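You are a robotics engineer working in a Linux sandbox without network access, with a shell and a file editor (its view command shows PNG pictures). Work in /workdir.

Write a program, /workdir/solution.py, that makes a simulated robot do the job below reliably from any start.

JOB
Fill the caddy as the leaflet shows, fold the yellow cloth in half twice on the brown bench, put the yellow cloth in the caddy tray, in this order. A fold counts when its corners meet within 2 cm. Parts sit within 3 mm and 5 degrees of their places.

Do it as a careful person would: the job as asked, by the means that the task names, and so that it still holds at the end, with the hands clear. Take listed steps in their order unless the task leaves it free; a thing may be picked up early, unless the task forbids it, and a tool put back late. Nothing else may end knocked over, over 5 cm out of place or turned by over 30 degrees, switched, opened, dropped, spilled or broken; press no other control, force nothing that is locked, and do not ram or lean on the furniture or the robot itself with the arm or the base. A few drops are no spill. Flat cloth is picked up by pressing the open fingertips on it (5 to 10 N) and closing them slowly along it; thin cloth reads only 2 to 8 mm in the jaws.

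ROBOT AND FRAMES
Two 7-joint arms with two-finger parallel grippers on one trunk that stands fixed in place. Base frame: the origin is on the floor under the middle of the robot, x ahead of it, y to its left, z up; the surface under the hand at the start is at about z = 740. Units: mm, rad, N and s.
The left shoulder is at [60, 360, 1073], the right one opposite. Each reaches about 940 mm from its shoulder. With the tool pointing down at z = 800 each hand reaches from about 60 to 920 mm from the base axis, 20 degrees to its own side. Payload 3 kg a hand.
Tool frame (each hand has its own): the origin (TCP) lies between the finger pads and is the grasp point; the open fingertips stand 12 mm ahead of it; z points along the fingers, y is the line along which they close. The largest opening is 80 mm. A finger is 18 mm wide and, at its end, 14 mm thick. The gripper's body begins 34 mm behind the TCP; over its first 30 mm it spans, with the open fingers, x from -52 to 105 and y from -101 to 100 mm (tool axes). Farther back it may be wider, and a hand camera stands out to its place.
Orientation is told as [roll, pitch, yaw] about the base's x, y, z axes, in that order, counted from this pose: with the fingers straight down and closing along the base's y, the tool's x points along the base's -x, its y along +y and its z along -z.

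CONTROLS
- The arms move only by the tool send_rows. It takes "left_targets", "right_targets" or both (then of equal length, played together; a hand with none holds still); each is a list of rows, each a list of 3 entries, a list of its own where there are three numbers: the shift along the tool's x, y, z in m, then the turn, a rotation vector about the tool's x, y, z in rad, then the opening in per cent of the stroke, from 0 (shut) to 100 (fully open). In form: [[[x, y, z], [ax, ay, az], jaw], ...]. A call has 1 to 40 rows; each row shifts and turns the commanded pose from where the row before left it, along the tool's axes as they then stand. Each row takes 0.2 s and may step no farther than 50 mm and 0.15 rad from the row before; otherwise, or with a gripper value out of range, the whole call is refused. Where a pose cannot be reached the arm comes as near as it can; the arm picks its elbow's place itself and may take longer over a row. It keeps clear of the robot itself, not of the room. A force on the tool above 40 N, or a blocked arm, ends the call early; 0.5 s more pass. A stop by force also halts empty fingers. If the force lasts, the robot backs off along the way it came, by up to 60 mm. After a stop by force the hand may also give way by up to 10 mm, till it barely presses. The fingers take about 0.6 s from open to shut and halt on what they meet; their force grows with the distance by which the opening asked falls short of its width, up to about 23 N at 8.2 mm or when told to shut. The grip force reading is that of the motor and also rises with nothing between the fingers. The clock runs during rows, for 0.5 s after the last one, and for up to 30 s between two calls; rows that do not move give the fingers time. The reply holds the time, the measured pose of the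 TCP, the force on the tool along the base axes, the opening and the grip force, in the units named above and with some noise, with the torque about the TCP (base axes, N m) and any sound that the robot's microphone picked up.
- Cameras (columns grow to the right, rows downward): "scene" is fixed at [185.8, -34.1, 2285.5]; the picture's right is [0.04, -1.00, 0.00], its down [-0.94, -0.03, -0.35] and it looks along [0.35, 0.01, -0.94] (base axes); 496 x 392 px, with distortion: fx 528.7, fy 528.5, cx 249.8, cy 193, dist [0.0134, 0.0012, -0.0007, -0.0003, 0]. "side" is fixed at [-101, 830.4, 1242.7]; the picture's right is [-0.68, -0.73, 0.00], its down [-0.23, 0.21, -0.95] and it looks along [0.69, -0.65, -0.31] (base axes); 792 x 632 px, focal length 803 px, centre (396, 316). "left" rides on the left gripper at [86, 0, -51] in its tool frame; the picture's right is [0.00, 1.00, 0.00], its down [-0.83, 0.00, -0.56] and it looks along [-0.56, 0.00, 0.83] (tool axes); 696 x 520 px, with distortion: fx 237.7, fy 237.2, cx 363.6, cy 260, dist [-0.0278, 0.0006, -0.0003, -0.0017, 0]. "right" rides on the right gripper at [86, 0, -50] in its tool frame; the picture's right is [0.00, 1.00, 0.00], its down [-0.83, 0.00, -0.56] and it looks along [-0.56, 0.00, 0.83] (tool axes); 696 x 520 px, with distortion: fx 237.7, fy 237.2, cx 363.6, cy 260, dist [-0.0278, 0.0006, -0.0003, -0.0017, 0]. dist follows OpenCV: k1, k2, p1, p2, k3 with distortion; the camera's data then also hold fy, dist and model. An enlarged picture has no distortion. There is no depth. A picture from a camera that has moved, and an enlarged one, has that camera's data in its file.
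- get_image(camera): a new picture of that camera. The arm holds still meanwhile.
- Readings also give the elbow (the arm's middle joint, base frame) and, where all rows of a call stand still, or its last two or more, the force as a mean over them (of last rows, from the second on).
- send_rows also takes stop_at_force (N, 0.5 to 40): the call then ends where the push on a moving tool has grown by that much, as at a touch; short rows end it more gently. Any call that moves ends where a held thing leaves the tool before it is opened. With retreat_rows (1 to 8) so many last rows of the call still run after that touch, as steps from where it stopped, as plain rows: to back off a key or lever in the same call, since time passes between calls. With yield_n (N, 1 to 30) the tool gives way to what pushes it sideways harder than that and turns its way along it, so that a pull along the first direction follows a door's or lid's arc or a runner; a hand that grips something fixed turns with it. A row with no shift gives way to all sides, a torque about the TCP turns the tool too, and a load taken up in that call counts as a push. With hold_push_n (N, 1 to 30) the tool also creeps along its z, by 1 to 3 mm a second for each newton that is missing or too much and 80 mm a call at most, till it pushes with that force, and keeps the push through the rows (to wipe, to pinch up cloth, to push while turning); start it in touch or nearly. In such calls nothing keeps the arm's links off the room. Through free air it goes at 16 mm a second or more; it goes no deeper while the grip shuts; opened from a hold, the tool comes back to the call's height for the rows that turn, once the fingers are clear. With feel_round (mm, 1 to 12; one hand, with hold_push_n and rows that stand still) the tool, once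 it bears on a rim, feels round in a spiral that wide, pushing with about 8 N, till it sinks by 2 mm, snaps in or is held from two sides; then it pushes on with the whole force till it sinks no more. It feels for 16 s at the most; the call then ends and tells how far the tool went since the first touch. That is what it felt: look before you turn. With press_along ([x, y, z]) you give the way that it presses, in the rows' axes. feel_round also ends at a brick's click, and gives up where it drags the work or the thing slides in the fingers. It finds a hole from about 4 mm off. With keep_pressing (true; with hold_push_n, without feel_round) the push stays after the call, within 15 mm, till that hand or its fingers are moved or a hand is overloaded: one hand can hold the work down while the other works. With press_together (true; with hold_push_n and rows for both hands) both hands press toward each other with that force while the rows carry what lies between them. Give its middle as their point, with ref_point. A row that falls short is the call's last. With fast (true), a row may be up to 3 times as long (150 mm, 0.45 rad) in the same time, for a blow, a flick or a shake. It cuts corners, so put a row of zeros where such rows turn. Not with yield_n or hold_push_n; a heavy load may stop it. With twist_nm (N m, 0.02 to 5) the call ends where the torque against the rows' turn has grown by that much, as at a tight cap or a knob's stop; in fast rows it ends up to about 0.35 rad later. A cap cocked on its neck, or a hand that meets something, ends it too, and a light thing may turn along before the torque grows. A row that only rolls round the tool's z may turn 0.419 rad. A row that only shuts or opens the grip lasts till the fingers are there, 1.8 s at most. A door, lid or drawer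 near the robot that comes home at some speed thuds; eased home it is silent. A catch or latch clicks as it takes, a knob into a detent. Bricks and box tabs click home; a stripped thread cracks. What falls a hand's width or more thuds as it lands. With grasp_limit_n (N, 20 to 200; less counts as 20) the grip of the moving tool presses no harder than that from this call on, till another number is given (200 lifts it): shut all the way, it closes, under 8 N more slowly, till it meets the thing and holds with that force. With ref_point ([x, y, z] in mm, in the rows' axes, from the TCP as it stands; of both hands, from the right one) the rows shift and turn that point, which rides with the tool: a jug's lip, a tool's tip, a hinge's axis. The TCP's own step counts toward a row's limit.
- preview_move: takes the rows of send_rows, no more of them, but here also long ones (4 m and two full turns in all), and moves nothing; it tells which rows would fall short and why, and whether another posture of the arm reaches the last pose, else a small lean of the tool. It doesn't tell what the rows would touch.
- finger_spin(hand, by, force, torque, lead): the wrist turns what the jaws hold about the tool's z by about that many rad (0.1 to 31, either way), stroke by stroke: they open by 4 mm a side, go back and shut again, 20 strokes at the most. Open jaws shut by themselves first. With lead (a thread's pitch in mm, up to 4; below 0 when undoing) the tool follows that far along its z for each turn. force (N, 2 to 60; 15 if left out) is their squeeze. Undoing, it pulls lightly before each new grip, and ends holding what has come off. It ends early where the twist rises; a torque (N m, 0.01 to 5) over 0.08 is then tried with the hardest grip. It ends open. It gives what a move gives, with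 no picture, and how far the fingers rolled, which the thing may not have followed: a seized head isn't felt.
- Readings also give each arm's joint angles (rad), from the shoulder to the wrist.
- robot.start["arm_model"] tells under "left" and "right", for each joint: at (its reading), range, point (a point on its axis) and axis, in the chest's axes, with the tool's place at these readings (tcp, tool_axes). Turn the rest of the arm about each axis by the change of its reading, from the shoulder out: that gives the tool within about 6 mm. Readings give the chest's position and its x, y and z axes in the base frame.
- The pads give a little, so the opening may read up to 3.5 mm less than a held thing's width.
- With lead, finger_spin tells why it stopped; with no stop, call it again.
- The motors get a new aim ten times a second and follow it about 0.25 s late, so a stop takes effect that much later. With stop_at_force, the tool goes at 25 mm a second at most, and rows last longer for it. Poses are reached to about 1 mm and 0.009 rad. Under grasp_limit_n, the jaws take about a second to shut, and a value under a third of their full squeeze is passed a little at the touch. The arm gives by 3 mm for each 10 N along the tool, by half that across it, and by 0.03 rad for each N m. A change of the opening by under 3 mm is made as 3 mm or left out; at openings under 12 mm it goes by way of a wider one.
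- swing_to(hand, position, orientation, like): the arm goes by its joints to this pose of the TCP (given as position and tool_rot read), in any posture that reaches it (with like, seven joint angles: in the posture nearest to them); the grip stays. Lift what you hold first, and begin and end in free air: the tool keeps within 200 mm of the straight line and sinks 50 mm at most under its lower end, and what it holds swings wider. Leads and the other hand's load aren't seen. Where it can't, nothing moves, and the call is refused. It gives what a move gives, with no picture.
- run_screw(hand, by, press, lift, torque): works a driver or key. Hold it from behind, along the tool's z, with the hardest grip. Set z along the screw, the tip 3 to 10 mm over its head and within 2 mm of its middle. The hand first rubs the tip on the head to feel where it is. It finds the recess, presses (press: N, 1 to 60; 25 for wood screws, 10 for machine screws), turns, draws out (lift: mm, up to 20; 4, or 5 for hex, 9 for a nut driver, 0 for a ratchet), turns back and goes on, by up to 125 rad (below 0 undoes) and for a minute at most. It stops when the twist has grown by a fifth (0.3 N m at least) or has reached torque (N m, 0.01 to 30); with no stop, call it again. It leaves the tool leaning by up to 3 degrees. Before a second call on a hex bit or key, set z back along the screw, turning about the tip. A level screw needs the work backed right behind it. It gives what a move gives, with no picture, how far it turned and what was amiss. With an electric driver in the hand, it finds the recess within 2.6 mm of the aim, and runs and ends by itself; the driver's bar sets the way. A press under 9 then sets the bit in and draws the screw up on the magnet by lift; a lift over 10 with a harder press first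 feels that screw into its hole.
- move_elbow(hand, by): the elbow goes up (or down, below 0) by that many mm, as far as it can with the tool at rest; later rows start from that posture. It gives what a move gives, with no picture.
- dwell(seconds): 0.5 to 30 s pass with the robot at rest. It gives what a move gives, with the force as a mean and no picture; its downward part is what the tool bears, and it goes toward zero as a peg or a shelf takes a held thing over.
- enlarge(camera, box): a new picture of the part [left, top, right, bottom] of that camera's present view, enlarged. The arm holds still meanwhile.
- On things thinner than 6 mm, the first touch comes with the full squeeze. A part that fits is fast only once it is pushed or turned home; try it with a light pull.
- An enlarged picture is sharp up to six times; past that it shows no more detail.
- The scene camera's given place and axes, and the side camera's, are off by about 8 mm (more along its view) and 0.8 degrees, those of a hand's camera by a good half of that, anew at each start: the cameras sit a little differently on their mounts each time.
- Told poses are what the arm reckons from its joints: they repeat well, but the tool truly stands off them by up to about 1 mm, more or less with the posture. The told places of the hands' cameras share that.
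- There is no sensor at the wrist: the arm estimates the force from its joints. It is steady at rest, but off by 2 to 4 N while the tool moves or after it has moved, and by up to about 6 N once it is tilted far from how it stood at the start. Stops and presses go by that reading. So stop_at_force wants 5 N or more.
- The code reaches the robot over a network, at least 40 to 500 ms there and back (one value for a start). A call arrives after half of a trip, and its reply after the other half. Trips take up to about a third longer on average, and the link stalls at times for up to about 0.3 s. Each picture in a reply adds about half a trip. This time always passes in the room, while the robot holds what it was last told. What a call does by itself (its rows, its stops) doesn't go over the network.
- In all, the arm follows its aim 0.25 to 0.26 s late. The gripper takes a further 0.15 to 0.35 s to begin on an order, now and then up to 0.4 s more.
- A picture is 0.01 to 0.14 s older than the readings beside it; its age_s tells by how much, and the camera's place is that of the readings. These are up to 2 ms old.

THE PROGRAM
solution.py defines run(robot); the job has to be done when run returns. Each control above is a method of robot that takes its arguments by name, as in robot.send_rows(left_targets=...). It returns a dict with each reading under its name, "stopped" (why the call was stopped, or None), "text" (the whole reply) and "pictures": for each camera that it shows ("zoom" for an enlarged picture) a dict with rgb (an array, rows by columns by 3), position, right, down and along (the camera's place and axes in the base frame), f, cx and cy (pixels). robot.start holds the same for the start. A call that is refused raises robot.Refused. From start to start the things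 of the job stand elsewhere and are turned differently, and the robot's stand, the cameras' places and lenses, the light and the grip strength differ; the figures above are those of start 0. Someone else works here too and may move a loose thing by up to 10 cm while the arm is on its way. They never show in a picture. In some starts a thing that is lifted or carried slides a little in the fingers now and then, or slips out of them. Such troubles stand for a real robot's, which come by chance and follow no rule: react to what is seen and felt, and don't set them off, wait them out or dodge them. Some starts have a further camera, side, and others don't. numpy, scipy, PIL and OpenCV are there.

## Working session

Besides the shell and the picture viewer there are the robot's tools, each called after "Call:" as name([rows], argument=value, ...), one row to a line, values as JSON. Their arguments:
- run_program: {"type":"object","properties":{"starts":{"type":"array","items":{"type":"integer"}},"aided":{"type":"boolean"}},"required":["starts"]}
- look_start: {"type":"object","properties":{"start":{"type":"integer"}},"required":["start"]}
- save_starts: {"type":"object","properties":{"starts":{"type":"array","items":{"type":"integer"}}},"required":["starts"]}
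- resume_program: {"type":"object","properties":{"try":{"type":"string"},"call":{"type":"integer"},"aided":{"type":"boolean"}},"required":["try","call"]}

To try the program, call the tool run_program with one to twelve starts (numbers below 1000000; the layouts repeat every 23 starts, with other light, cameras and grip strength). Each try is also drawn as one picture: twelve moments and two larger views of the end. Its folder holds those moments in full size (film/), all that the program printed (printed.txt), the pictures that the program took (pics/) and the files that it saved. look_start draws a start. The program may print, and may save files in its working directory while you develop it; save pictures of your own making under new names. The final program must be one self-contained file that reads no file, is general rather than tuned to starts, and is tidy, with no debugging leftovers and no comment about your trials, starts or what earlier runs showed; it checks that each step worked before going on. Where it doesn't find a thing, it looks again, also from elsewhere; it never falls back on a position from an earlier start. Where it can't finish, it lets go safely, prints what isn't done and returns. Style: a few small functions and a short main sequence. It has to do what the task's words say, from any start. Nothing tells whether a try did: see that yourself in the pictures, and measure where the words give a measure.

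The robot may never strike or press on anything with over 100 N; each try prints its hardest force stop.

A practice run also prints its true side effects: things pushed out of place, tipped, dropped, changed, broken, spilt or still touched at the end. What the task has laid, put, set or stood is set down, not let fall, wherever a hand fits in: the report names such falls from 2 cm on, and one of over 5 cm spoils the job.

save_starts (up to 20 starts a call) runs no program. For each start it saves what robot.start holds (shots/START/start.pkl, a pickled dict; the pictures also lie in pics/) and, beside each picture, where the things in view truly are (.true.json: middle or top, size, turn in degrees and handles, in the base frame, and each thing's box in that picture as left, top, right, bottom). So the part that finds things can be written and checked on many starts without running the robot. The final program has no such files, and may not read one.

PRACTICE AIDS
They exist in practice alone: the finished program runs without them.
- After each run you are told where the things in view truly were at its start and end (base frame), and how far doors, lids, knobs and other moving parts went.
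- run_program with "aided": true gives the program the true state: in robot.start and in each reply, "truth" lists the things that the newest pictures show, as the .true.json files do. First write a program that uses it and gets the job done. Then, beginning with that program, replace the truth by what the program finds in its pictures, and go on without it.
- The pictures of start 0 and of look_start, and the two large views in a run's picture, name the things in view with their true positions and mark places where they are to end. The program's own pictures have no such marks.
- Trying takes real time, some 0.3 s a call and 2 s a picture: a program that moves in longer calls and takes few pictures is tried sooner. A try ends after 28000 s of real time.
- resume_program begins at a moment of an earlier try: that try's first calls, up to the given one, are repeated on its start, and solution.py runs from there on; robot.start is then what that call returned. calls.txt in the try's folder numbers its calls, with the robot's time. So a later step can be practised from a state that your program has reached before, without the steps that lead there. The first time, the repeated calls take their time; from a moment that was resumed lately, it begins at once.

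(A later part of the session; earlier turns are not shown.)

```bash
cd /workdir; cat dev/cloth.py
```

```text
# ---------------------------------------------------------------- seeing the cloth

SIZE = 314.0


def heading_of(left, right):
    """The direction that is forward for two hands at these points."""
    return np.arctan2(right[0] - left[0], left[1] - right[1])


class Outline:
    """The cloth's outline on a level, from one view: its rim in steps of 2 mm, and how deep points lie inside it."""

    def __init__(self, view, near, level=BENCH, reach=400):
        self.eye, self.level, self.origin = view.eye, level, at(near, level + 2) - vec(reach, reach, 0)
        ground = self.origin + grid(np.arange(2 * reach), np.arange(2 * reach))
        mask = (sample(yellow(view), view.pixels(ground)) > 0.5).astype(np.uint8).reshape(2 * reach, -1)
        contours = cv2.findContours(cv2.morphologyEx(mask, cv2.MORPH_OPEN, np.ones((2, 2))), cv2.RETR_EXTERNAL, cv2.CHAIN_APPROX_NONE)[0]
        contour = max(contours, key=cv2.contourArea, default=np.zeros((1, 1, 2), np.int32))
        self.area = cv2.contourArea(contour)
        if self.area < 5000:
            raise Trouble("the cloth was not seen")
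        mask = cv2.drawContours(0 * mask, [contour], 0, 1, -1)
        self.inside = cv2.distanceTransform(mask, cv2.DIST_L2, 5)
        self.points = ground[mask.ravel() > 0][::37]
        self.middle = self.points.mean(0)
        rim = gaussian_filter1d(contour[:, 0, ::-1].astype(float), 1.5, axis=0, mode="wrap")
        run = np.r_[0, np.cumsum(norm(np.diff(rim, axis=0)))]
        steps = np.arange(0, run[-1], 2)
        self.rim = self.origin + np.column_stack([np.interp(steps, run, rim[:, 0]), np.interp(steps, run, rim[:, 1]), 0 * steps])
        self.whole = view.shows(view.pixels(self.rim + 6 * unit(self.rim - self.middle))).all()
        self.steady = False

    def depth(self, points):
        return sample(self.inside, (points - self.origin)[..., 1::-1])

    def still_in(self, view):
        """Whether another view shows the cloth where it was, at one of the heights that it may have."""
        points = self.points[self.depth(self.points) > 6]
        pixels = view.pixels(points + np.linspace(0, 0.15, 4)[:, None, None] * (self.eye - points))
        found = sample(yellow(view), pixels).max(0)[view.shows(pixels).all(0)]
        log("still", found.mean(), len(found))
        return found.sum() >= 0.92 * len(found)

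    def angles(self, chord):
        """The inner angle (degrees) at each point of the rim, between chords of this length."""
        a, b = (unit(np.roll(self.rim, k * chord // 2, 0) - self.rim) for k in (-1, 1))
        return np.degrees(np.arccos(np.clip((a * b).sum(1), -1, 1))) + 180 * (self.depth(self.rim + 5 * unit(a + b)) < 1)

    def tips(self):
        """The places where the rim turns sharply outward, each with its likeness to a free corner."""
        near, far = self.angles(20), self.angles(44)
        sharp = np.flatnonzero((near < 148) & (near == minimum_filter1d(near, 25, mode="wrap")))
        return [(self.rim[i], np.exp(-((near[i] - 94) / 22) ** 2 - ((far[i] - 92) / 22) ** 2)) for i in sharp]

    def corners(self):
        """Near left, near right, far right and far left corner."""
        return vec(*[self.rim[(self.rim @ ahead(k * np.pi / 4)).argmax()] for k in (3, -3, -1, 1)])

    def oblong(self, widths, lengths):
        """Whether it is four-sided, with its sides across and along the base's x within these ranges."""
        c = self.corners()
        sides = norm(c - np.roll(c, -1, 0))
        fill = self.area / (norm(np.cross(c[0] - c[2], c[1] - c[3])) / 2)
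        log("oblong", sides, round(fill, 3))
        return all(a < side < b for side, (a, b) in zip(sides, [widths, lengths] * 2)) and 0.95 < fill < 1.11

    def lies_open(self, drooping):
        """Whether it is spread out, with a whole straight edge and its two corners toward the robot."""
        left, right = self.corners()[:2]
        inward = ahead(heading_of(left, right))
        if drooping:
            return abs(norm(left - right) - SIZE + 5) < 15 and self.area > 0.68 * SIZE ** 2 and inward[0] > 0.9
        free = [max((like for tip, like in self.tips() if norm(tip - corner) < 8), default=0) for corner in (left, right)]
        straight = self.depth(np.linspace(left, right, 12)[1:-1] + 12 * inward).min() > 1 and ((self.rim - left) @ inward).min() > -14
        log("open", round(norm(left - right)), np.round(free, 2), straight, round(self.area / SIZE ** 2, 2))
        return straight and min(free) > 0.35 and abs(norm(left - right) - SIZE) < 9 and self.area > 0.72 * SIZE ** 2 and inward[0] > 0.9

    def spots_near(self, hand, point, heading, front):
        """(cost, place, closing direction) for the spots near the point at which both open fingertips stand on the cloth."""
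        spots = point + square(75, 1.5)
        for closing in heading + np.radians([0, -22, 22, -45, 45, -68, 68, -90, 90]):
            outward = SIDE[hand] * ahead(closing + np.pi / 2)
            pads = spots[:, None] + (PINCH / 2 + 7) * vec(-1, 0, 1)[:, None] * ahead(closing)
            fits = (self.depth(pads) > 8).all(1) & (self.depth(pads + 8 * outward) > 7).all(1) & (pads[..., 0] > front + 6).all(1)
            cost = np.where(fits, norm(spots - point) + 16 * abs(closing - heading), np.inf)
            if fits.any() and abs(closing) < 1.9:
                yield cost.min(), at(spots[cost.argmin()], self.level), closing


def stagger(view, cloth, k):
    """How far apart the layers' corners lie that a close view shows at the outline's k-th corner."""
    corners, steps = cloth.corners(), np.arange(-22, 42, 0.25)
    ways = unit(corners[[k - 1, k + 1]] - corners[k])
    points = corners[k] + (grid(steps, steps)[:, :2] @ ways).reshape(len(steps), -1, 3)
    light = np.log(sample(view.soft, view.pixels(points)) + 30)
    slopes = [norm(gaussian_filter(light, (1.3, 1.3, 0), order=order)) for order in ((0, 1, 0), (1, 0, 0))]
    edges = [uniform_filter1d(maximum_filter1d(slopes[i] - slopes[1 - i], 3, axis=1 - i), 12, axis=i, origin=-6) for i in (0, 1)]
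    meeting = np.minimum(*edges) * (cloth.depth(points + 5 * ways.sum(0)) > 0)
    found = points[(meeting > 0.02) & (meeting == maximum_filter(meeting, 13))]
    return norm(found[:, None] - found).max(initial=0)


def see_cloth(bot, scene, near):
    """The cloth's outline from above; the left hand looks where it is expected, then round about."""
    withdraw(bot, "right")
    for around in (None, None, 0, None, 300, None, -300, None):
        place = near if around is None else scene.lane(180) + [0, around, 0]
        try:
            follow(bot, [{"left": raised(bot, 140)["left"]}] + [{"left": viewpoint("left", place - [30, 0, 0], 0.0, 1080)}] * 2, within=40)
            cloth = Outline(bot.look("left"), place)
            near = cloth.middle
            if norm(near[:2] - place[:2]) < 150:
                cloth = Outline(bot.look("left", near + 1.15 * (cloth.rim - near)), near, reach=300)
                log("SEEN", round(cloth.area / SIZE ** 2, 2), cloth.whole, trc(bot))
                if cloth.whole:
                    return cloth
        except Trouble:
            unwind(bot)
    raise Trouble("the cloth was not found")


def see_tray(bot, scene):
    """The outline of the cloth in the tray, if it is there."""
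    tray = scene.tray
    look = viewpoint("right", tray + [20, 0, 0], np.pi, 1000, 60)
    withdraw(bot, "left")
    follow(bot, [{"right": raised(bot, 190)["right"]}] + [{"right": look}] * 2, within=np.inf)
    try:
        cloth = Outline(bot.look("right", tray + square(130, 130)), tray, SEAT + 4, 200)
    except Trouble:
        return None
    log("TRAY", round(cloth.area / SIZE ** 2, 3), np.abs((cloth.rim - tray) @ scene.caddy_axes).max(0)[:2], rel(bot))
    return cloth if scene.over_tray(cloth.middle) else None


# ---------------------------------------------------------------- pinching and laying the cloth

PINCH = 52.0


def tool_at(tip, axes, opening=0.0):
    """The tool's pose with the lowest edge of its fingertips at the height of tip."""
    return tip - 12 * axes[:, 2] + (9 * abs(axes[2, 0]) + (opening / 2 + 14) * abs(axes[2, 1])) * UP, axes, opening


def cloth_axes(hand, closing, tilt, lean=0.0):
    """Tool axes that close in this direction, with the wrist tilted outward and leaning back."""
    return turn(-lean * ahead(closing + np.pi / 2)) @ aim(closing - SIDE[hand] * np.pi / 2, tilt)


def stances(hand, scene, spots):
    """(cost, (place, closing direction, tilt), pose) for the ways in which the hand can stand on these spots, the best first."""
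    balls, found = scene.fixtures(), []
    for cost, place, closing in spots:
        cost += 45 * sum(norm(place - spot) < 35 and abs(np.sin(closing - way)) < 0.5 for spot, way, _ in scene.empty_pinches)
        for tilt in np.arange(-0.5, 0.4, 0.07):
            pose = tool_at(place, cloth_axes(hand, closing, tilt))[:2]
            spare = min(spare_reach(hand, *pose), clearance(*pose, HULL, balls), 18)
            if spare > 4:
                found.append((cost + 25 * abs(tilt - 0.15) - 1.5 * spare, (place, closing, tilt), pose))
    return sorted(found, key=lambda f: f[0])


def arms_apart(poses):
    """Whether neither wrist comes under the other arm, and the hands have room."""
    wrists = {h: (position - 207 * axes[:, 2])[:2] for h, (position, axes) in poses.items()}
    arms = {h: np.linspace(wrists[h], shoulder(h)[:2], 30) for h in HANDS}
    return all(norm(arms[h] - wrists[other(h)]).min() > 150 for h in HANDS) and room_between(*poses.values()) > 14


def pairings(choices):
    """Grips for both hands out of each one's stances, the best first."""
    for pair in sorted(product(*choices), key=lambda pair: pair[0][0] + pair[1][0]):
        if arms_apart({h: stance[2] for h, stance in zip(HANDS, pair)}):
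            yield {h: stance[1] for h, stance in zip(HANDS, pair)}


def standing(grips, height, opening):
    """The hands' poses this high over their grips {hand: (place, closing direction, tilt)}."""
    return {h: tool_at(place + height * UP, cloth_axes(h, closing, tilt), opening) for h, (place, closing, tilt) in grips.items()}


def paths(poses):
    return {h: [pose[h] for pose in poses] for h in poses[0]}


def holds_cloth(bot, hand):
    return bot.jaw[hand] == 0 and bot.gap(hand) > 0.8


def follow(bot, poses, within=12, **options):
    """Moves through poses {hand: (position, axes, opening)}, and checks that the hands arrive and keep what they held."""
    holding = [h for h in poses[0] if holds_cloth(bot, h) and poses[-1][h][2] == 0]
    stopped = bot.both(paths(poses), **options)
    if not all(holds_cloth(bot, h) for h in holding):
        raise Trouble("the cloth slipped out")
    if max(norm(bot.pos(h) - pose[0]) for h, pose in poses[-1].items()) > within:
        log("SHORT", {h: (bot.pos(h), pose[0]) for h, pose in poses[-1].items()}, re.findall(r"\(row.*", bot.state["text"]))
        raise Trouble(f"a hand did not get there: {stopped}")


def raised(bot, height):
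    return {h: (at(bot.pos(h), max(bot.pos(h)[2], BENCH + height)), None, bot.jaw[h]) for h in HANDS}


def come_off(bot, hands):
    """Lifts the hands off the cloth and opens them wide, so that no bunch of it stays between the fingers."""
    bot.both({h: [(bot.pos(h) + z * UP, None, opening) for z, opening in ((22, None), (60, 80), (60, 80), (125, 80))] for h in hands}, step=22)


def withdraw(bot, hand):
    """Takes a hand up and away to its side, turning it only when it is clear of the other."""
    up = at(bot.pos(hand), max(bot.pos(hand)[2], BENCH + 150))
    away = up + 130 * unit(at(parked(hand)[0] - up, 0)) + 60 * UP
    if norm(up - parked(hand)[0]) > 20:
        path = [(up, None, 80), (away, None, None), parked(hand)]
        bot.move(hand, *path)
        if norm(bot.pos(hand) - parked(hand)[0]) > 100:
            bot.move(other(hand), (bot.pos(other(hand)) + 170 * UP, None, None))
            bot.move(hand, *path[1:])
        unwind(bot, [hand])


def press(bot, hands, openings):
    """Runs the fingers through the openings while their tips press on the cloth; goes on from where a stop left them."""
    for _ in range(3):
        if not bot.play({h: [[[0, 0, 0], [0, 0, 0], opening / 0.8] for opening in openings] for h in hands}, hold_push_n=11):
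            break
        openings = [opening for opening in openings if opening < max(map(bot.gap, hands))] or [0]


def check_unmoved(bot, hand, cloth):
    """Stops the step if the cloth no longer lies as it was seen, unless two looks from above have just agreed on that."""
    if not cloth.steady and not cloth.still_in(bot.look(hand)):
        raise Trouble("the cloth has been moved")


def pinch(bot, scene, cloth, grips):
    """Pinches up the cloth where it was seen; if a hand comes up empty, its grip is noted and the pleats are spread out again."""
    hands = list(grips)
    log("AT", *[f"{g[0][0]:.0f} {g[0][1]:.0f} {np.cos(g[1]):.2f} {np.sin(g[1]):.2f}" for g in grips.values()])
    check_unmoved(bot, hands[0], cloth)
    follow(bot, [standing(grips, 12, PINCH)] * 2, step=30)
    press(bot, hands, [PINCH] * 4 + list(np.linspace(PINCH, 0, 8)) + [0])
    bot.both(paths([standing(grips, z, 0) for z in (8, 20, 20)]))
    log("pinched", gaps(bot), trc(bot))
    empty = [grips[h] for h in hands if not holds_cloth(bot, h)]
    scene.empty_pinches = scene.empty_pinches + empty if empty else []
    if empty:
        bot.both(paths([standing(grips, 6, 0)]))
        press(bot, hands, [0] * 3 + list(np.linspace(6, PINCH, 7)) + [PINCH] * 2)
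        come_off(bot, hands)
        raise Trouble("the pinch did not take")


class Hold:
    """Both hands on the cloth, side by side: the ways to their grips and from there to a place over the bench's front."""

    TILT = 0.25

    def __init__(self, grips, front):
        self.grips, self.front = grips, front
        left, right = (grips[h][0] for h in HANDS)
        self.span, middle, heading = norm(left - right) - 2, (left + right) / 2, heading_of(left, right)
        near = HANDS[int(heading < 0)]
        self.approach = [standing(grips, z, PINCH) for z in (150, 130, 130)]
        self.approach[0][near] = self.approach[0][near][0] + 110 * SIDE[near] * ahead(heading + np.pi / 2), *self.approach[0][near][1:]
        self.lift = [standing({h: (self.side(h, at(middle + t * (front - middle), BENCH), (1 - t) * heading), (1 - t) * closing, tilt + t * (self.TILT - tilt))
                               for h, (_, closing, tilt) in grips.items()}, max(t * (front[2] - BENCH), 220), 0)
                     for t in np.linspace(0, 1, 7)]
        self.way = paths(self.approach + [standing(grips, 0, PINCH)] + self.lift)

    def side(self, hand, middle, heading=0.0):
        return middle + SIDE[hand] * self.span / 2 * ahead(heading + np.pi / 2)

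    def pose(self, middle, lean=0.0, opening=0.0):
        return {h: tool_at(self.side(h, middle), cloth_axes(h, 0, self.TILT, lean), opening) for h in HANDS}

    def stretch(self, bot):
        """Draws the hands apart till the cloth between them is taut."""
< truncated lines 284-338 >
...   bot.both({h: [(None, None, 26)] for h in HANDS})
    bot.both(paths([hold.pose(stroke, 0.25, 26)]), step=14)
    come_off(bot, HANDS)
    return held


def drag_out(bot, scene, hand):
    """Lifts the cloth with the one hand that holds it, and lays it out along the bench; returns where it let go."""
    withdraw(bot, other(hand))
    stations = [at(bot.pos(hand), max(bot.pos(hand)[2], BENCH + 330)), scene.lane(90) + [0, -150, 400], scene.lane(130) + [0, 215, 30]]
    poses = [{hand: (*within_reach(hand, place, aim(bearing(hand, place), 0.35)), 0)} for place in stations]
    follow(bot, [{hand: raised(bot, 120)[hand]}] + poses, step=30)
    bot.grip(hand, 80)
    come_off(bot, [hand])
    return {hand: (bot.pos(hand), 0)}


def shake_out(bot, scene, cloth, places):
    """Takes the cloth with one hand, at the first of the places that it reaches, and lays it anew."""
    for place, hand in product(places, HANDS):
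        spots = cloth.spots_near(hand, place, bearing(hand, place) + SIDE[hand] * 0.8, scene.front)
        for _, grip, _ in stances(hand, scene, spots)[:12:6]:
            approach = [{other(hand): parked(other(hand)), **standing({hand: grip}, z, PINCH)} for z in (170, 140, 0)]
            if bot.reaches(paths(approach)):
                log("shake")
                follow(bot, approach[:2])
                pinch(bot, scene, cloth, {hand: grip})
                return drag_out(bot, scene, hand)
    raise Trouble("the cloth is out of reach")


def open_out(bot, scene, cloth, held, doubt):
    """One step toward a flat cloth; doubt counts the steps that have not helped. Returns where the hands let go."""
    if cloth.level > BENCH:
        return shake_out(bot, scene, cloth, [cloth.middle])
    unwind(bot)
    pairs = [] if cloth.area < 0.4 * SIZE ** 2 and doubt % 3 == 2 else tip_pairs(cloth, held, doubt)
    hold = next((hold for hold in opening_holds(scene, cloth, pairs, held, doubt) if bot.reaches(hold.way)), None)
    if hold:
        return spread(bot, scene, cloth, hold)
    last = np.mean([cloth.middle] + [place for place, _ in held.values()], 0)
    tips = sorted(cloth.tips(), key=lambda tip: -norm(tip[0] - last) - CHANCE.uniform(0, 60) - 40 * tip[1])
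    return shake_out(bot, scene, cloth, [tip for tip, _ in tips] + [cloth.middle])


# ---------------------------------------------------------------- folding and stowing

ELBOW_OUT = [-0.3, 0.7, 0.6, 2.4, -2.4, 0.7, 1.0]


def slide(bot, cloth, poses):
    """Presses the fingertips lightly on the cloth at the first of the poses, and slides it along the others."""
    def lifted(pose, height):
        return {h: (position + height * UP, axes, opening) for h, (position, axes, opening) in pose.items()}

    follow(bot, [lifted(poses[0], 140)] * 2)
    check_unmoved(bot, "left", cloth)
    follow(bot, [lifted(poses[0], 11)] * 2, step=30)
    rows = bot.rows(paths([lifted(pose, 11) for pose in poses[1:]]), 9, 0.09)
    rest = [[[0, 0, 0], [0, 0, 0], poses[0]["left"][2] / 0.8]]
    bot.play({h: 12 * rest + rows[h] + 2 * rest for h in rows}, hold_push_n=9)
    bot.both(paths([lifted(poses[-1], 120)]))
    log("slid", trc(bot))


def steer(bot, cloth, way):
    """Slides the folded cloth with the open left hand through [(place, yaw), ...]; returns the last place."""
    slide(bot, cloth, [{"left": tool_at(at(place, BENCH), aim(yaw), 80)} for place, yaw in way])
    return way[-1][0]


def turn_round(bot, scene, cloth):
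    """Turns the doubled cloth by a right angle, so that its open side is on the left; returns where it then lies."""
    heading, square_on = heading_of(*cloth.corners()[:2]), -np.pi / 2 - 0.035
    return steer(bot, cloth, [(cloth.middle, heading), (scene.lane(180, 200), heading), (scene.lane(180, 200), square_on),
                              (scene.lane(175, 137), square_on)])


def is_doubled(cloth):
    return norm(np.subtract(*cloth.corners()[:2])) < 0.75 * SIZE


def overhang_for(cloth):
    """How far the cloth is to stand out over the bench's front: the thicker it is, the less it droops."""
    return np.interp(cloth.area / SIZE ** 2, (0.3, 0.45, 0.55, 0.7), (22, 18, 18, 17))


def slide_out(bot, scene, cloth):
    """Slides the cloth till its near edge overhangs the bench's front; returns where it then lies.

    A single layer that already hangs over is drawn back instead, as its droop hides how far."""
    near = cloth.corners()[:2]
    heading = heading_of(*near)
    if is_doubled(cloth):
        return steer(bot, cloth, [(near.mean(0) + 60 * ahead(heading), heading), (scene.lane(60 - overhang_for(cloth), 137), 0)])
    outward = (norm(near[0] - near[1]) / 2 - 16) * vec(1, -1)[:, None]
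    overhang = overhang_for(cloth) if cloth.rim[:, 0].min() > scene.front - 9 else -25
    ends = (near.mean(0) + 42 * ahead(heading), heading), (scene.lane(42 - overhang), 0)
    slide(bot, cloth, [{h: tool_at(at(point, BENCH), cloth_axes(h, yaw, 0.17)) for h, point in zip(HANDS, middle + outward * ahead(yaw + np.pi / 2))}
                       for middle, yaw in ends])
    return scene.lane(130)


def overhangs(scene, cloth):
    """Whether the cloth's near edge is ready to be taken from the front; a single layer droops, and shows less of its overhang."""
    left, right = cloth.corners()[:2]
    log("overhang", round(scene.front - left[0], 1), round(scene.front - right[0], 1))
    least = 10 if is_doubled(cloth) else 6
    return all(least < scene.front - x < overhang_for(cloth) + 7 for x in (left[0], right[0])) and right[1] > scene.caddy[1] + 205


def clipping(points, height, lean, opening=0.0):
    """Poses of hands that lean back, with the tips of their lower fingers this high over the points {hand: point}."""
    ys = [point[1] for point in points.values()]
    tilts = {h: (0.15 * (np.ptp(ys) < 150) - SIDE[h] * np.mean(ys) / 1200) * (len(points) > 1) for h in points}
    axes = {h: cloth_axes(h, 0, tilts[h], lean) for h in points}
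    shift = opening / 2 * vec(np.cos(lean), 0, np.sin(lean))
    return {h: (at(point, BENCH + height) + shift - 12 * axes[h][:, 2], axes[h], opening) for h, point in points.items()}


def shifted(points, x, outward=0.0):
    return {h: point + [x, SIDE[h] * outward, 0] for h, point in points.items()}


def clip(bot, cloth, points, leans):
    """Takes an edge that overhangs the bench by its faces, hand by hand: the lower finger lifts it, the upper one closes on it.

    Returns the lean, out of those given, that the arms allow."""
    for hand, (position, axes, _) in list(clipping(shifted(points, -60), 150, leans[0], 64).items())[::-1]:
        bot.swing(hand, position + [0, 50 * SIDE[hand], 0], axes, ELBOW_OUT)
    check_unmoved(bot, "right", cloth)
    ways = {lean: [clipping(shifted(points, x), -30, lean, 64) for x in (-55, -6)] for lean in leans}
    lean = next((lean for lean in leans if bot.reaches(paths(ways[lean]))), None)
    if lean is None:
        raise Trouble("the edge of the cloth is out of reach")
    follow(bot, ways[lean][:1] * 2)
    follow(bot, ways[lean][1:] * 2, step=15)
    for hand in points:
        follow(bot, [{hand: clipping(points, 3, lean, 54)[hand]}] * 2, step=10)
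        follow(bot, [{hand: clipping(points, 3, lean, opening)[hand]} for opening in (44, 34, 24, 15, 7, 0, 0, 0)])
        log("posture", hand, vec(*bot.state[hand + "_joint angles"]), bot.state[hand + "_elbow"], bot.pos(hand) - clipping(points, 3, lean)[hand][0])
    log("clipped", lean, gaps(bot), [p[:2].round(1) for p in points.values()], trc(bot))
    return lean


def unclip(bot, points, height, lean):
    follow(bot, [clipping(points, height, lean, 28)] * 4)
    follow(bot, [clipping(shifted(points, -50), height - 4, lean - 0.2, 28)], within=30, step=10)
    follow(bot, [clipping(shifted(points, -60, 20), 150, 0.4, 28)])


def fold(bot, scene, cloth):
    """Lifts the cloth by its overhanging end, draws the other end onto the bench, and lays the first back on it.

    Returns where it then lies."""
    doubled, corners = is_doubled(cloth), cloth.corners()[:2]
    along, inset = unit(cloth.corners()[[3, 2]] - corners), vec((0, -16, 0), (0, 32 if doubled else 13, 0))
    depth = (scene.front - 3 - corners[:, :1]) / along[:, :1]
    clips = dict(zip(HANDS, corners + depth * along + inset))
    log("depth", depth.ravel(), corners[:, :2].round(1).tolist())
    lean = clip(bot, cloth, clips, (0.7, 0.6, 0.5))
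    if min(map(bot.gap, HANDS)) < (2.4 if doubled else 1.0):
        unclip(bot, clips, 3, lean)
        raise Trouble("a layer was left out")
    follow(bot, [clipping(clips, 40, lean), clipping(shifted(clips, -20), 200, 0.4), clipping(shifted(clips, -67), 290, 0.3)]
           + [clipping(shifted(clips, -67), 200, 0.3)] * 3, step=20, spin=0.1)
    log("hang", gaps(bot), trc(bot))
    follow(bot, [clipping(shifted(clips, 163), 90, 0.4), clipping(shifted(clips, 282 if doubled else 298), 47, 0.5)], within=25, step=18)
    follow(bot, [clipping(shifted(clips, 185), 138, 0.17)] * 2, within=25, step=14, spin=0.08)
    under = vec(*[Outline(bot.look(h), clips[h], reach=125).corners()[k] for k, h in enumerate(HANDS)])
    log("apex", under[:, :2].round(1).tolist(), gaps(bot), trc(bot))
    if norm(under - corners - [40, 0, 0]).max() > 55:
        under = corners + [40, 0, 0]
    fall_back = vec(21, 1, 0) if doubled else vec((24, 1.5, 0), (18, 5, 0))
    left, right = under + (inset + fall_back) @ turn(heading_of(*under) * UP).T
    goal = {"left": right + min(norm(left - right), norm(clips["left"] - clips["right"]) + 4) * unit(left - right), "right": right}
    follow(bot, [clipping(shifted(goal, 70), 90, 0.5), clipping(shifted(goal, 20), 45, lean)] + [clipping(goal, 18, lean)] * 2, step=12, spin=0.08)
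    log("laid", gaps(bot), [p[:2].round(1) for p in goal.values()], [(bot.pos(h) - clipping(goal, 18, lean)[h][0]).round(1) for h in HANDS], trc(bot))
    unclip(bot, goal, 18, lean)
    return under.mean(0) + [80, 0, 0]


def clip_point(cloth):
    """Where the near edge of the twice folded cloth is taken: beside its open corner."""
    left, right = cloth.corners()[:2]
    return left + 45 * unit(right - left)


def into_tray(scene, y, z, lean, opening=0.0):
    """The right hand's pose, turned to face left, with the tip of its lower finger over the tray."""
    tray = scene.tray - [35, 0, 0]
    tilt = np.clip((12 - min(spare_reach("right", tray + [0, dy, 30], aim(np.pi)) for dy in (-90, 190))) / 170, 0, 0.25)
    axes = turn([lean, 0, 0]) @ aim(np.pi, -tilt)
    return {"right": (tray + [0, y, z] + opening / 2 * vec(0, np.cos(lean), np.sin(lean)) - 12 * axes[:, 2], axes, opening)}


def stow(bot, scene, cloth):
    """Takes all layers of the folded cloth where it overhangs the bench, and draws it over the tray's left wall."""
    point = {"right": vec(scene.front - 3, clip_point(cloth)[1], BENCH)}
    withdraw(bot, "left")
    lean = clip(bot, cloth, point, (0.8, 0.7, 0.6))
    if bot.gap("right") < 3.6:
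        unclip(bot, point, 3, lean)
        raise Trouble("a layer was left out")
    follow(bot, [clipping(point, 40, lean), clipping(shifted(point, 40), 210, 0.1)] + [into_tray(scene, 190, 205, 0.1)] * 4, step=18, spin=0.11)
    log("hang", gaps(bot), trc(bot))
    way = (190, 150, 0.1), (130, 115, 0.15), (70, 78, 0.2), (-5, 36, 0.25), (-50, 17, 0.25), (-50, 17, 0.25)
    follow(bot, [into_tray(scene, *place) for place in way], step=12)
    log("laid", gaps(bot), trc(bot))
    follow(bot, [into_tray(scene, -50, 17, 0.25, 22)] * 4)
    follow(bot, [into_tray(scene, *place, 22) for place in ((-74, 30, 0.25), (-85, 60, 0.25), (-85, 180, 0.1))], step=10)
    return scene.lane(160)


def corners_meet(bot, cloth):
    """Looks closely at the open corner of the twice folded cloth, on the bench or in the tray."""
    hand, k, offset, yaw, limit = ("left", 0, (30, -30, 140), -0.8, 17.5) if cloth.level == BENCH else ("right", 1, (-25, 35, 165), 1.57, 14.5)
    corner = cloth.corners()[k]
    follow(bot, [{hand: (*within_reach(hand, corner + offset, aim(yaw)), 80)}] * 2, within=np.inf)
    apart = stagger(bot.look(hand, corner + 0.15 * (cloth.middle - corner) + square(45, 45)), cloth, k)
    log("CLOSE", round(apart, 1), rel(bot))
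    return apart < limit


def recover(bot, scene):
    """Lays down whatever cloth a hand still holds; returns where it let go."""
    for hand in HANDS:
        if holds_cloth(bot, hand):
            try:
                return drag_out(bot, scene, hand)
            except Trouble as trouble:
                print("Trying again:", trouble)
    return {}


WHOLE, HALF = (SIZE - 24, SIZE + 24), (SIZE / 2 - 24, SIZE / 2 + 18)


def is_stowed(bot, scene, cloth):
    """Whether the cloth lies inside the tray, still folded."""
    return scene.over_tray(cloth.rim).all() and 0.18 < cloth.area / SIZE ** 2 < 0.31 and corners_meet(bot, cloth)


def next_step(bot, scene, cloth, folds, tries):
    """What is to be done next with a cloth that has got so many folds; it is opened out unless it looks as they should leave it."""
    if cloth.level > BENCH:
        return None if folds == 2 and is_stowed(bot, scene, cloth) else open_out
    if tries > 5:
        return open_out
    if folds == 1 and cloth.oblong(WHOLE, HALF):
        return turn_round
    if folds == 0 and cloth.lies_open(drooping=tries > 0) or folds == 1 and cloth.oblong(HALF, WHOLE):
        return fold if tries > 0 and overhangs(scene, cloth) else slide_out
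    if folds == 2 and cloth.oblong(HALF, HALF) and (tries > 0 or corners_meet(bot, cloth)):
        return stow if overhangs(scene, cloth) else slide_out
    return open_out


def fold_and_stow(bot, scene):
    """Opens the cloth out, folds it twice and puts it in the tray; looks after each step, and starts over where one has failed."""
    folds, tries, near, held, best, doubt, in_tray, last = None, 0, scene.cloth, {}, 0, 0, False, np.zeros(3)
    for _ in range(70):
        cloth, near = in_tray and see_tray(bot, scene) or see_cloth(bot, scene, near), scene.lane(160)
        cloth.steady, last = norm(cloth.middle - last) < 1.5, cloth.middle
        try:
            step = next_step(bot, scene, cloth, folds, tries)
            log("STATE", folds, step and step.__name__, tries, doubt, rel(bot))
            tries, in_tray = tries + 1, step == stow or cloth.level > BENCH
            if step is None:
                return
            if step == open_out:
                folds, tries = 0, 0
                best, doubt = (cloth.area, 0) if cloth.area > 1.06 * best else (0.95 * best, doubt + 1)
                held = open_out(bot, scene, cloth, held, doubt)
            else:
                near = step(bot, scene, cloth)
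            if step == fold:
                folds, tries, held, best = folds + 1, 0, {}, 0
        except Trouble as trouble:
            log("TROUBLE", trouble, gaps(bot), trc(bot))
            print("Trying again:", trouble)
            held = recover(bot, scene) or held
    raise Trouble("the cloth is not folded")
```

```bash
cd /workdir; sed -n 278,345p dev/cloth.py; cat dev/main.py; cat dev/m2.py dev/r1.py dev/dbg.py
```

```text
    def pose(self, middle, lean=0.0, opening=0.0):
        return {h: tool_at(self.side(h, middle), cloth_axes(h, 0, self.TILT, lean), opening) for h in HANDS}

    def stretch(self, bot):
        """Draws the hands apart till the cloth between them is taut."""
        self.span = 410.0
        follow(bot, [self.pose(self.front)], within=np.inf, step=2.5, stop_at_force=6)
        self.span = norm(np.subtract(*[bot.pos(h) + 12 * bot.rot(h)[:, 2] for h in HANDS])) - 7
        log("stretched", round(self.span), gaps(bot), trc(bot))


# ---------------------------------------------------------------- opening the cloth out

def tip_pairs(cloth, held, doubt):
    """Pairs of tips by which to lift the cloth, the most promising first; doubt shuffles them.

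    A heap is best taken by its two ends, anything wider by the free corners of a long edge, away from where it was last held."""
    heap, pairs = cloth.area < 0.33 * SIZE ** 2, []
    for (a, a_free), (b, b_free) in permutations(cloth.tips(), 2):
        heading, length = heading_of(a, b), norm(a - b)
        beside = (cloth.points - a) @ ahead(heading)
        outside = min((beside > 0).mean(), (beside < 0).mean())
        again = sum(min((norm(p[:2] - place[:2]) for place, _ in held.values()), default=100) < 75 for p in (a, b))
        merit = (length + 0.5 * norm(vec(a, b) - cloth.middle).sum()) / SIZE + 0.25 * (a_free + b_free) - 0.3 * again * cloth.area / SIZE ** 2
        if abs(heading) < 1.85 and length > 170 and (heap or length < SIZE + 25):
            pairs.append((merit - 0.3 * (again > 1) - 0.05 * abs(heading) - (0 if heap else 3 * outside) + CHANCE.normal(0, 0.04 * doubt), a, b))
    pairs.sort(key=lambda p: -p[0])
    log("pairs", [(round(p[0], 2), *p[1][:2].round(), *p[2][:2].round()) for p in pairs[:4]])
    return [tips for merit, *tips in pairs[:5] if merit > pairs[0][0] - 0.4]


def opening_holds(scene, cloth, pairs, held, doubt):
    """Holds near the pairs of tips. Where an edge is too short, a hem is turned in: the hand that last felt more cloth grips beside it."""
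    thick = [h for h in held if held[h][1] > max(gap for _, gap in held.values()) - 0.5]
    for tips in pairs:
        heading, length = heading_of(*tips), norm(tips[0] - tips[1])
        hem = np.clip(min(SIZE - length - 3, (length - 185) / max(len(thick), 1)), 0, 60) * (cloth.area > 0.6 * SIZE ** 2 and abs(heading) < 0.6)
        aims = [tip - SIDE[h] * ahead(heading + np.pi / 2) * hem * (h in thick) + CHANCE.uniform(0, 5 * min(doubt, 4)) * unit(cloth.middle - tip)
                for h, tip in zip(HANDS, tips)]
        choices = [stances(h, scene, cloth.spots_near(h, aim_at, heading, scene.front)) for h, aim_at in zip(HANDS, aims)]
        log("flap", "".join(h[0] for h in thick), round(hem))
        for grips in islice(pairings(choices), 0, 20, 6):
            yield Hold(grips, scene.lane(70, length) + 315 * UP)


def spread(bot, scene, cloth, hold):
    """Lifts the cloth with both hands, stretches it, and draws it over the bench's front edge.

    Returns {hand: (where it let go, the thickness that it held)}."""
    log("hold", {h: (g[0][:2].round(), round(np.degrees(g[1])), round(g[2], 2)) for h, g in hold.grips.items()})
    follow(bot, hold.approach)
    pinch(bot, scene, cloth, hold.grips)
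    follow(bot, hold.lift, step=35)
    hold.stretch(bot)
    front, late, end, stroke = (scene.lane(x, hold.span + 15) + z * UP for x, z in ((-80, 315), (158, 40), (245, 10), (285, 7)))
    follow(bot, [hold.pose(front)] * 4, step=24)
    follow(bot, [hold.pose(front - 168 * UP), hold.pose(late, 0.12), hold.pose(end, 0.25)], within=40, step=24)
    held = {h: (hold.side(h, end + [25, 0, 0]), bot.gap(h)) for h in HANDS}
    log("laid", gaps(bot), trc(bot))
    bot.both({h: [(None, None, 26)] for h in HANDS})
    bot.both(paths([hold.pose(stroke, 0.25, 26)]), step=14)
    come_off(bot, HANDS)
    return held


def drag_out(bot, scene, hand):
    """Lifts the cloth with the one hand that holds it, and lays it out along the bench; returns where it let go."""


# ---------------------------------------------------------------- the job

def clear_hands(bot):
    """Sets down whatever is still held and takes both hands away from the bench."""
    try:
        let_go(bot)
        for hand in HANDS:
            withdraw(bot, hand)
    except Trouble as trouble:
        print("The hands are not parked:", trouble)


def run(robot):
    bot, scene = Bot(robot), Scene()
    try:
        calibrate_cameras(bot, scene, survey(bot, scene))
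        find_front(bot, scene)
        fill_caddy(bot, scene)
        fold_and_stow(bot, scene)
    except Trouble as trouble:
        undone = [f"the {part.name} is not in the caddy" for part in scene.loose] + ["the cloth is not folded and in the tray"]
        print(f"Giving up: {trouble}. Not done:", "; ".join(undone))
    clear_hands(bot)


MOUNT = {'left': [0] * 6, 'right': [0] * 6}
CADDY_Y = -470


def resumed(robot):
    """dev only: bot and scene for a resumed try"""
    bot, scene = Bot(robot), Scene()
    bot.mount = {h: vec(*m) for h, m in MOUNT.items()}
    scene.caddy = vec(730, CADDY_Y, BLOCK)
    scene.front = 520.0
    scene.seated = list(PARTS)
    return bot, scene


# ---- dev only
import pickle, traceback, time, re
LOG = []
VIEWS = []
BOT = [None]
np.set_printoptions(suppress=True, linewidth=200, precision=2)


def log(*a):
    LOG.append(f"[{BOT[0].state['time_s']:.0f} c{BOT[0].calls}] " + " ".join(str(x) for x in a).replace("array", "").replace("np.float64", "").replace("np.float32", ""))
    open("log.txt", "w").write("\n".join(LOG) + "\n")


def truth(bot, key):
    for t in bot.state.get("truth") or []:
        if t["name"].endswith(key):
            return t


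def tr(bot, part):
    t = truth(bot, part.name.split()[-1])
    return t and f"TRUE {t['centre']} tilt {t['tilt']} z {t['foot_top_z']}"


def trc(bot):
    t = truth(bot, "cloth")
    return t and f"TRUE {[[int(x) for x in c] for c in t['own_corners']]} open {t['lies_open']} top {t['top_z']}"


def gaps(bot):
    return [round(bot.gap(h), 1) for h in HANDS]


def rel(bot):
    if not truth(bot, "cloth"):
        return None
    c = vec(*truth(bot, "cloth")["own_corners"])
    d = norm(c[:, None, :2] - c[:, :2])
    return f"HALF {np.sort(d, 1)[:, 1].max():.0f} MISS {d.max():.0f} {c.astype(int).tolist()}"


_call, _look, _init = Bot.call, Bot.look, Bot.__init__


def call_(self, name, **args):
    r = _call(self, name, **args)
    self.calls += 1
    if r.get("stopped") and "as much as was asked" not in r["stopped"]:
        log("STOPPED", r["stopped"][:200])
    return r


def look_(self, *a, **k):
    v = _look(self, *a, **k)
    pic = dict(v.picture)
    pic["rgb"] = cv2.imencode(".png", pic["rgb"])[1]
    VIEWS.append(dict(pic=pic, hand=v.hand, tool=v.tool, mount=self.mount.get(v.hand), mounts=dict(self.mount), truth=self.state.get("truth"), call=self.calls, t=self.state["time_s"]))
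    return v


def init_(self, robot):
    self.calls = 0
    BOT[0] = self
    _init(self, robot)


Bot.force = lambda self, hand: vec(*self.state[hand + '_ft_force'])
Bot.call, Bot.look, Bot.__init__ = call_, look_, init_
_run = run


def run(robot):
    t0 = time.time()
    try:
        _run(robot)
    except Exception:
        log(traceback.format_exc())
        print(traceback.format_exc()[-60:])
    log("real", round(time.time() - t0))
    pickle.dump(VIEWS, open("views.pkl", "wb"))
```

```bash
cd /workdir; cat dev/core.py
```

```text
"""Fills the caddy in the leaflet's order, folds the yellow cloth in half twice on the bench, and lays it in the caddy's tray.

Everything is found with the two hand cameras. Lengths are in mm and angles in rad, in the base frame unless told otherwise.
"""
from collections import namedtuple
from functools import cached_property
from itertools import islice, permutations, product

import cv2
import numpy as np
from scipy.ndimage import gaussian_filter, gaussian_filter1d, maximum_filter, maximum_filter1d, minimum_filter1d, uniform_filter1d
from scipy.optimize import least_squares
from scipy.spatial.transform import Rotation

HANDS = ("left", "right")
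SIDE = {"left": 1, "right": -1}
DOWN = np.diag([-1.0, 1.0, -1.0])
UP = np.array([0.0, 0.0, 1.0])
LEVEL = np.eye(3)
BENCH = 740.0
CHANCE = np.random.default_rng(0)


class Trouble(Exception):
    """A step could not be completed."""


# ---------------------------------------------------------------- geometry

def first(items):
    return items[0]


def vec(*a):
    return np.array(a, float)


def at(xy, z):
    return vec(xy[0], xy[1], z)


def norm(v):
    return np.linalg.norm(v, axis=-1)


def unit(v):
    return v / (norm(v)[..., None] + 1e-12)


def turn(rotvec):
    return Rotation.from_rotvec(rotvec).as_matrix()


def ahead(heading):
    return turn(heading * UP)[:, 0]


def circle(n):
    a = np.arange(n) * 2 * np.pi / n
    return np.column_stack([np.cos(a), np.sin(a), 0 * a])


def grid(xs, ys):
    return np.stack(np.meshgrid(xs, ys, [0.0], indexing="ij"), -1).reshape(-1, 3)


def square(span, step):
    return grid(*[np.arange(-span, span + step / 2, step)] * 2)


def aim(yaw=0.0, tilt=0.0):
    """Tool axes with the fingers leaning forward by tilt, then turned about the vertical by yaw."""
    return turn(yaw * UP) @ turn([0, -tilt, 0]) @ DOWN


def yaw_of(hand, axes):
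    """The tool's yaw, counted on the side to which this wrist can turn."""
    middle = -0.9 * SIDE[hand]
    return (np.arctan2(-axes[0, 1], axes[1, 1]) - middle + np.pi) % (2 * np.pi) - np.pi + middle


def blend(hand, one, another, shares):
    """Tool axes on the way from one to another."""
    yaw = yaw_of(hand, another) - yaw_of(hand, one)
    lean = Rotation.from_matrix(one.T @ turn(-yaw * UP) @ another).as_rotvec()
    return [turn(yaw * t * UP) @ one @ turn(lean * t) for t in shares]


def shoulder(hand):
    return vec(60, 360 * SIDE[hand], 1073)


def bearing(hand, point):
    d = point[:2] - shoulder(hand)[:2]
    return np.arctan2(d[1], d[0])


def spare_reach(hand, point, axes):
    """How many mm the arm could still stretch at this pose."""
    d = point - 207 * axes[:, 2] - shoulder(hand)
    along = d @ axes[:, 2]
    return 715 - np.hypot(along, np.sqrt(d @ d - along ** 2) - 88)


def within_reach(hand, position, axes):
    """The pose, drawn toward the shoulder as far as the arm needs."""
    while spare_reach(hand, position, axes) < 25:
        position = position + 10 * unit(shoulder(hand) - position + [0, 0, -200]) * [1, 1, 0.1]
    return position, axes


# Balls (x, y, z, radius) that fill a hand and its wrist, in tool axes.
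HAND_BALLS = vec((0, 0, -8, 22), *[(0, y, -66, 42) for y in (-66, -33, 0, 33, 66)], (60, 0, -75, 35), (100, 0, -75, 38),
                 *[(0, 0, z, 58) for z in (-130, -180, -230)])


def room_between(one, another):
    """The distance between two hands, each given as (position, axes)."""
    a, b = (position + HAND_BALLS[:, :3] @ axes.T for position, axes in (one, another))
    return (norm(a[:, None] - b) - HAND_BALLS[:, 3] - HAND_BALLS[:, 3:]).min()


# ---------------------------------------------------------------- cameras

def sample(image, pixels):
    """Interpolated values of an image at pixels of any shape; zero outside it."""
    flat = pixels.reshape(-1, 2)
    padded = np.zeros((len(flat) // 1000 * 1000 + 1000, 2), np.float32)
    padded[:len(flat)] = flat
    out = cv2.remap(image, padded.reshape(-1, 1000, 2), None, cv2.INTER_LINEAR)
    return out.reshape((-1,) + image.shape[2:])[:len(flat)].reshape(pixels.shape[:-1] + image.shape[2:])


class View:
    """A picture with its camera model; mount is the correction of the camera's told place."""

    def __init__(self, picture, mount=np.zeros(6), hand=None, tool=None):
        self.picture, self.hand, self.tool = picture, hand, tool
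        self.rgb = picture["rgb"]
        self.focal = vec(picture["f"], picture.get("fy", picture["f"]))
        self.centre = vec(picture["cx"], picture["cy"])
        self.dist = np.asarray(picture.get("dist", np.zeros(5)), float)
        self.maps = {}
        self.remount(mount)

    def remount(self, mount):
        told = np.column_stack([self.picture[k] for k in ("right", "down", "along")])
        self.axes = told @ turn(mount[3:])
        self.eye = self.picture["position"] + told @ mount[:3]

    def pixels(self, points):
        c = (np.asarray(points, float) - self.eye) @ self.axes
        x, y = (np.clip(c[..., k] / np.maximum(c[..., 2], 1e-3), -2.2, 2.2) for k in (0, 1))
        k1, k2, p1, p2, k3 = self.dist
        s = x * x + y * y
        g = 1 + s * (k1 + s * (k2 + s * k3))
        u = x * g + 2 * p1 * x * y + p2 * (s + 2 * x * x)
        v = y * g + p1 * (s + 2 * y * y) + 2 * p2 * x * y
        return np.stack([u, v], -1) * self.focal + self.centre

    def shows(self, pixels):
        return sample(self.open, pixels) > 0.99

    @cached_property
    def open(self):
        """One where the view is not blocked by the hand's own fingers and body."""
        mask = np.ones(self.rgb.shape[:2], np.uint8)
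        if self.tool:
            position, axes, gap = self.tool
            finger = [(x, gap / 2 + y, z) for x in (-12, 12) for y, z in ((-2, 15), (17, 15), (-2, -12), (8, -34), (42, -34))]
            body = [(x, y, z) for x, z in ((-40, -32), (22, -32), (22, -60)) for y in (-110, 110)]
            for part in (vec(*finger), vec(*finger) * [1, -1, 1], vec(*body)):
                cv2.fillConvexPoly(mask, cv2.convexHull(self.pixels(position + part @ axes.T).astype(np.int32)), 0)
        return mask.astype(np.float32)

    @cached_property
    def soft(self):
        return cv2.GaussianBlur(self.rgb.astype(np.float32), (0, 0), 0.7)

    @cached_property
    def tint(self):
        """Colours relative to the bench's: log ratios red/green and blue/green, and log brightness."""
        px = self.pixels(grid(np.arange(540, 1000, 8), np.arange(-320, 320, 8) + np.clip(self.eye[1], -200, 200)) + BENCH * UP)
        rgb = sample(self.soft, px[self.shows(px)]) + 1
        warm = (rgb[:, 0] > 1.1 * rgb[:, 2]) & (rgb[:, 0] < 2 * rgb[:, 2])
        bench = np.median(rgb[warm], 0) if warm.sum() > 20 else vec(170, 140, 120)
        f = np.log((self.soft + 12) / (bench + 12))
        return np.stack([f[..., 0] - f[..., 1], f[..., 2] - f[..., 1], f.mean(-1)], -1).astype(np.float32)

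    def edges(self, points, across, reach, brighter=False):
        """Finds the strongest edge within reach (mm) across each point.

        Returns which were found, and for these the normal of the plane through the eye and the edge, in camera axes."""
        pixel = norm(points - self.eye)[:, None] / self.focal[0]
        t = np.linspace(-1, 1, 61) * (reach + 3 * pixel)
        px = self.pixels(points[:, None] + t[..., None] * across[:, None])
        slope = np.gradient(np.sqrt(sample(self.soft, px)), axis=1) / ((t[:, 1:2] - t[:, :1]) / pixel)[..., None]
        strength = np.maximum(slope.sum(2), 0) / 1.7 if brighter else norm(slope)
        best = np.argmax(strength * (np.abs(t) <= reach + pixel), 1)[:, None]
        peak, where = np.take_along_axis(strength, best, 1), np.take_along_axis(t, best, 1)
        weight = np.maximum(strength - 0.6 * peak, 0) * (np.abs(t - where) < 2 * pixel) + 1e-9
        ray = unit(points + across * ((t * weight).sum(1) / weight.sum(1))[:, None] - self.eye)
        found = (peak[:, 0] > 0.2) & self.shows(px[:, 10]) & self.shows(px[:, -11])
        return found, unit(across - ray * (across * ray).sum(1)[:, None])[found] @ self.axes

    def miss(self, points, planes):
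        """How far (mm) the points lie off the planes that edges gave."""
        return (((points - self.eye) @ self.axes) * planes).sum(1)


# ---------------------------------------------------------------- the robot

class Bot:
    """Absolute moves and calibrated views on top of the robot's controls."""

    def __init__(self, robot):
        self.robot = robot
        self.state = dict(robot.start)
        self.jaw = {h: min(80.0, self.gap(h)) for h in HANDS}
        self.mount = {h: np.zeros(6) for h in HANDS}
        self.early = {}
        for h in HANDS:
            picture = self.state["pictures"].get(h) or self.call("get_image", camera=h)["pictures"][h]
            self.early[h] = View(picture), self.pos(h), self.rot(h)

    def call(self, name, **args):
        try:
            reply = getattr(self.robot, name)(**args)
        except self.robot.Refused as refusal:
            raise Trouble(f"{name} was refused: {refusal}") from refusal
        self.state.update(reply)
        return reply

    def pos(self, hand):
        return vec(*self.state[hand + "_position"])

    def rot(self, hand):
        return Rotation.from_euler("xyz", self.state[hand + "_tool_rot"]).as_matrix() @ DOWN

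    def gap(self, hand):
        return self.state[hand + "_finger_gap"]

    def look(self, hand, points=None):
        """A picture of the hand's camera: whole, or enlarged to the given points."""
        if points is None:
            picture = self.call("get_image", camera=hand)["pictures"][hand]
        else:
            picture = self.call("enlarge", camera=hand, box=self.box_round(hand, points))["pictures"]["zoom"]
        return View(picture, self.mount[hand], hand, (self.pos(hand), self.rot(hand), self.gap(hand)))

    def box_round(self, hand, points):
        """The part of the hand camera's present view that holds the points, worked out from its first picture."""
        view, position, axes = self.early[hand]
        view.remount(self.mount[hand])
        size = vec(*view.rgb.shape[1::-1])
        px = np.clip(view.pixels(position + (points - self.pos(hand)) @ self.rot(hand) @ axes.T), 0, size)
        half = size / 2 * np.clip((np.ptp(px, axis=0) / size).max() * 1.1, 1 / 5, 0.9)
        middle = np.clip((px.min(0) + px.max(0)) / 2, half, size - half)
        return [int(round(v)) for v in np.r_[middle - half, middle + half]]

    def rows(self, paths, step, spin):
        """Rows for {hand: [(position, axes, opening in mm), ...]}; None keeps a value."""
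        now = {h: (self.pos(h), self.rot(h), self.jaw[h]) for h in paths}
        rows = {h: [] for h in paths}
        for k in range(max(map(len, paths.values()))):
            legs, n = {}, 1
            for h, path in paths.items():
                goal = path[min(k, len(path) - 1)]
                (p0, r0, _), now[h] = now[h], tuple(a if b is None else b for a, b in zip(now[h], goal))
                p, r, _ = now[h]
                yaw = yaw_of(h, r) - yaw_of(h, r0)
                lean = Rotation.from_matrix(r0.T @ turn(-yaw * UP) @ r).magnitude()
                legs[h] = p - p0, r0, r
                n = max(n, int(np.ceil(max(norm(p - p0) / step, (abs(yaw) + lean) / spin))))
            for h, (shift, r0, r) in legs.items():
                axes = blend(h, r0, r, np.arange(n + 1) / n)
                rows[h] += [[(a.T @ shift / n / 1000).tolist(), Rotation.from_matrix(a.T @ b).as_rotvec().tolist(),
                             float(now[h][2]) / 0.8] for a, b in zip(axes, axes[1:])]
        return rows

    def keeps_apart(self, rows):
        """Whether the rows leave room between the hands."""
        poses = {h: (self.pos(h), self.rot(h)) for h in HANDS}
        least = min(room_between(*poses.values()) - 2, 10)
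        for step in zip(*rows.values()):
            for h, (shift, spin, _) in zip(rows, step):
                poses[h] = poses[h][0] + poses[h][1] @ shift * 1000, poses[h][1] @ turn(spin)
            if room_between(*poses.values()) < least:
                return False
        return True

    def reaches(self, paths):
        """Whether the hands could follow these paths."""
        rows = self.rows(paths, 120, 0.4)
        targets = {h + "_targets": r[:40] for h, r in rows.items()}
        try:
            return self.keeps_apart(rows) and "every row is in reach" in self.robot.preview_move(**targets)["text"]
        except self.robot.Refused:
            return False

    def play(self, rows, **options):
        if not self.keeps_apart(rows):
            raise Trouble("the hands would meet")
        for i in range(0, max(map(len, rows.values())), 40):
            part = {h: r[i:i + 40] for h, r in rows.items()}
            reply = self.call("send_rows", **{h + "_targets": r for h, r in part.items()}, **options)
            self.jaw.update({h: r[-1][2] * 0.8 for h, r in part.items()})
            if reply["stopped"]:
                return reply["stopped"]

    def both(self, paths, step=45.0, spin=0.145, **options):
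        """Moves the hands together; returns why the move was stopped, if it was."""
        return self.play(self.rows(paths, step, spin), **options)

    def move(self, hand, *path, **options):
        return self.both({hand: path}, **options)

    def grip(self, hand, opening, **options):
        return self.play({hand: [[[0, 0, 0], [0, 0, 0], opening / 0.8]]}, **options)

    def swing(self, hand, position, axes, like):
        """Goes to a pose in the arm's posture nearest to the given joint angles."""
        angles = Rotation.from_matrix(axes @ DOWN).as_euler("xyz")
        try:
            self.call("swing_to", hand=hand, position=position.tolist(), orientation=angles.tolist(), like=like)
        except Trouble:
            log("REFUSED")
            self.move(hand, (position, axes, None))
```

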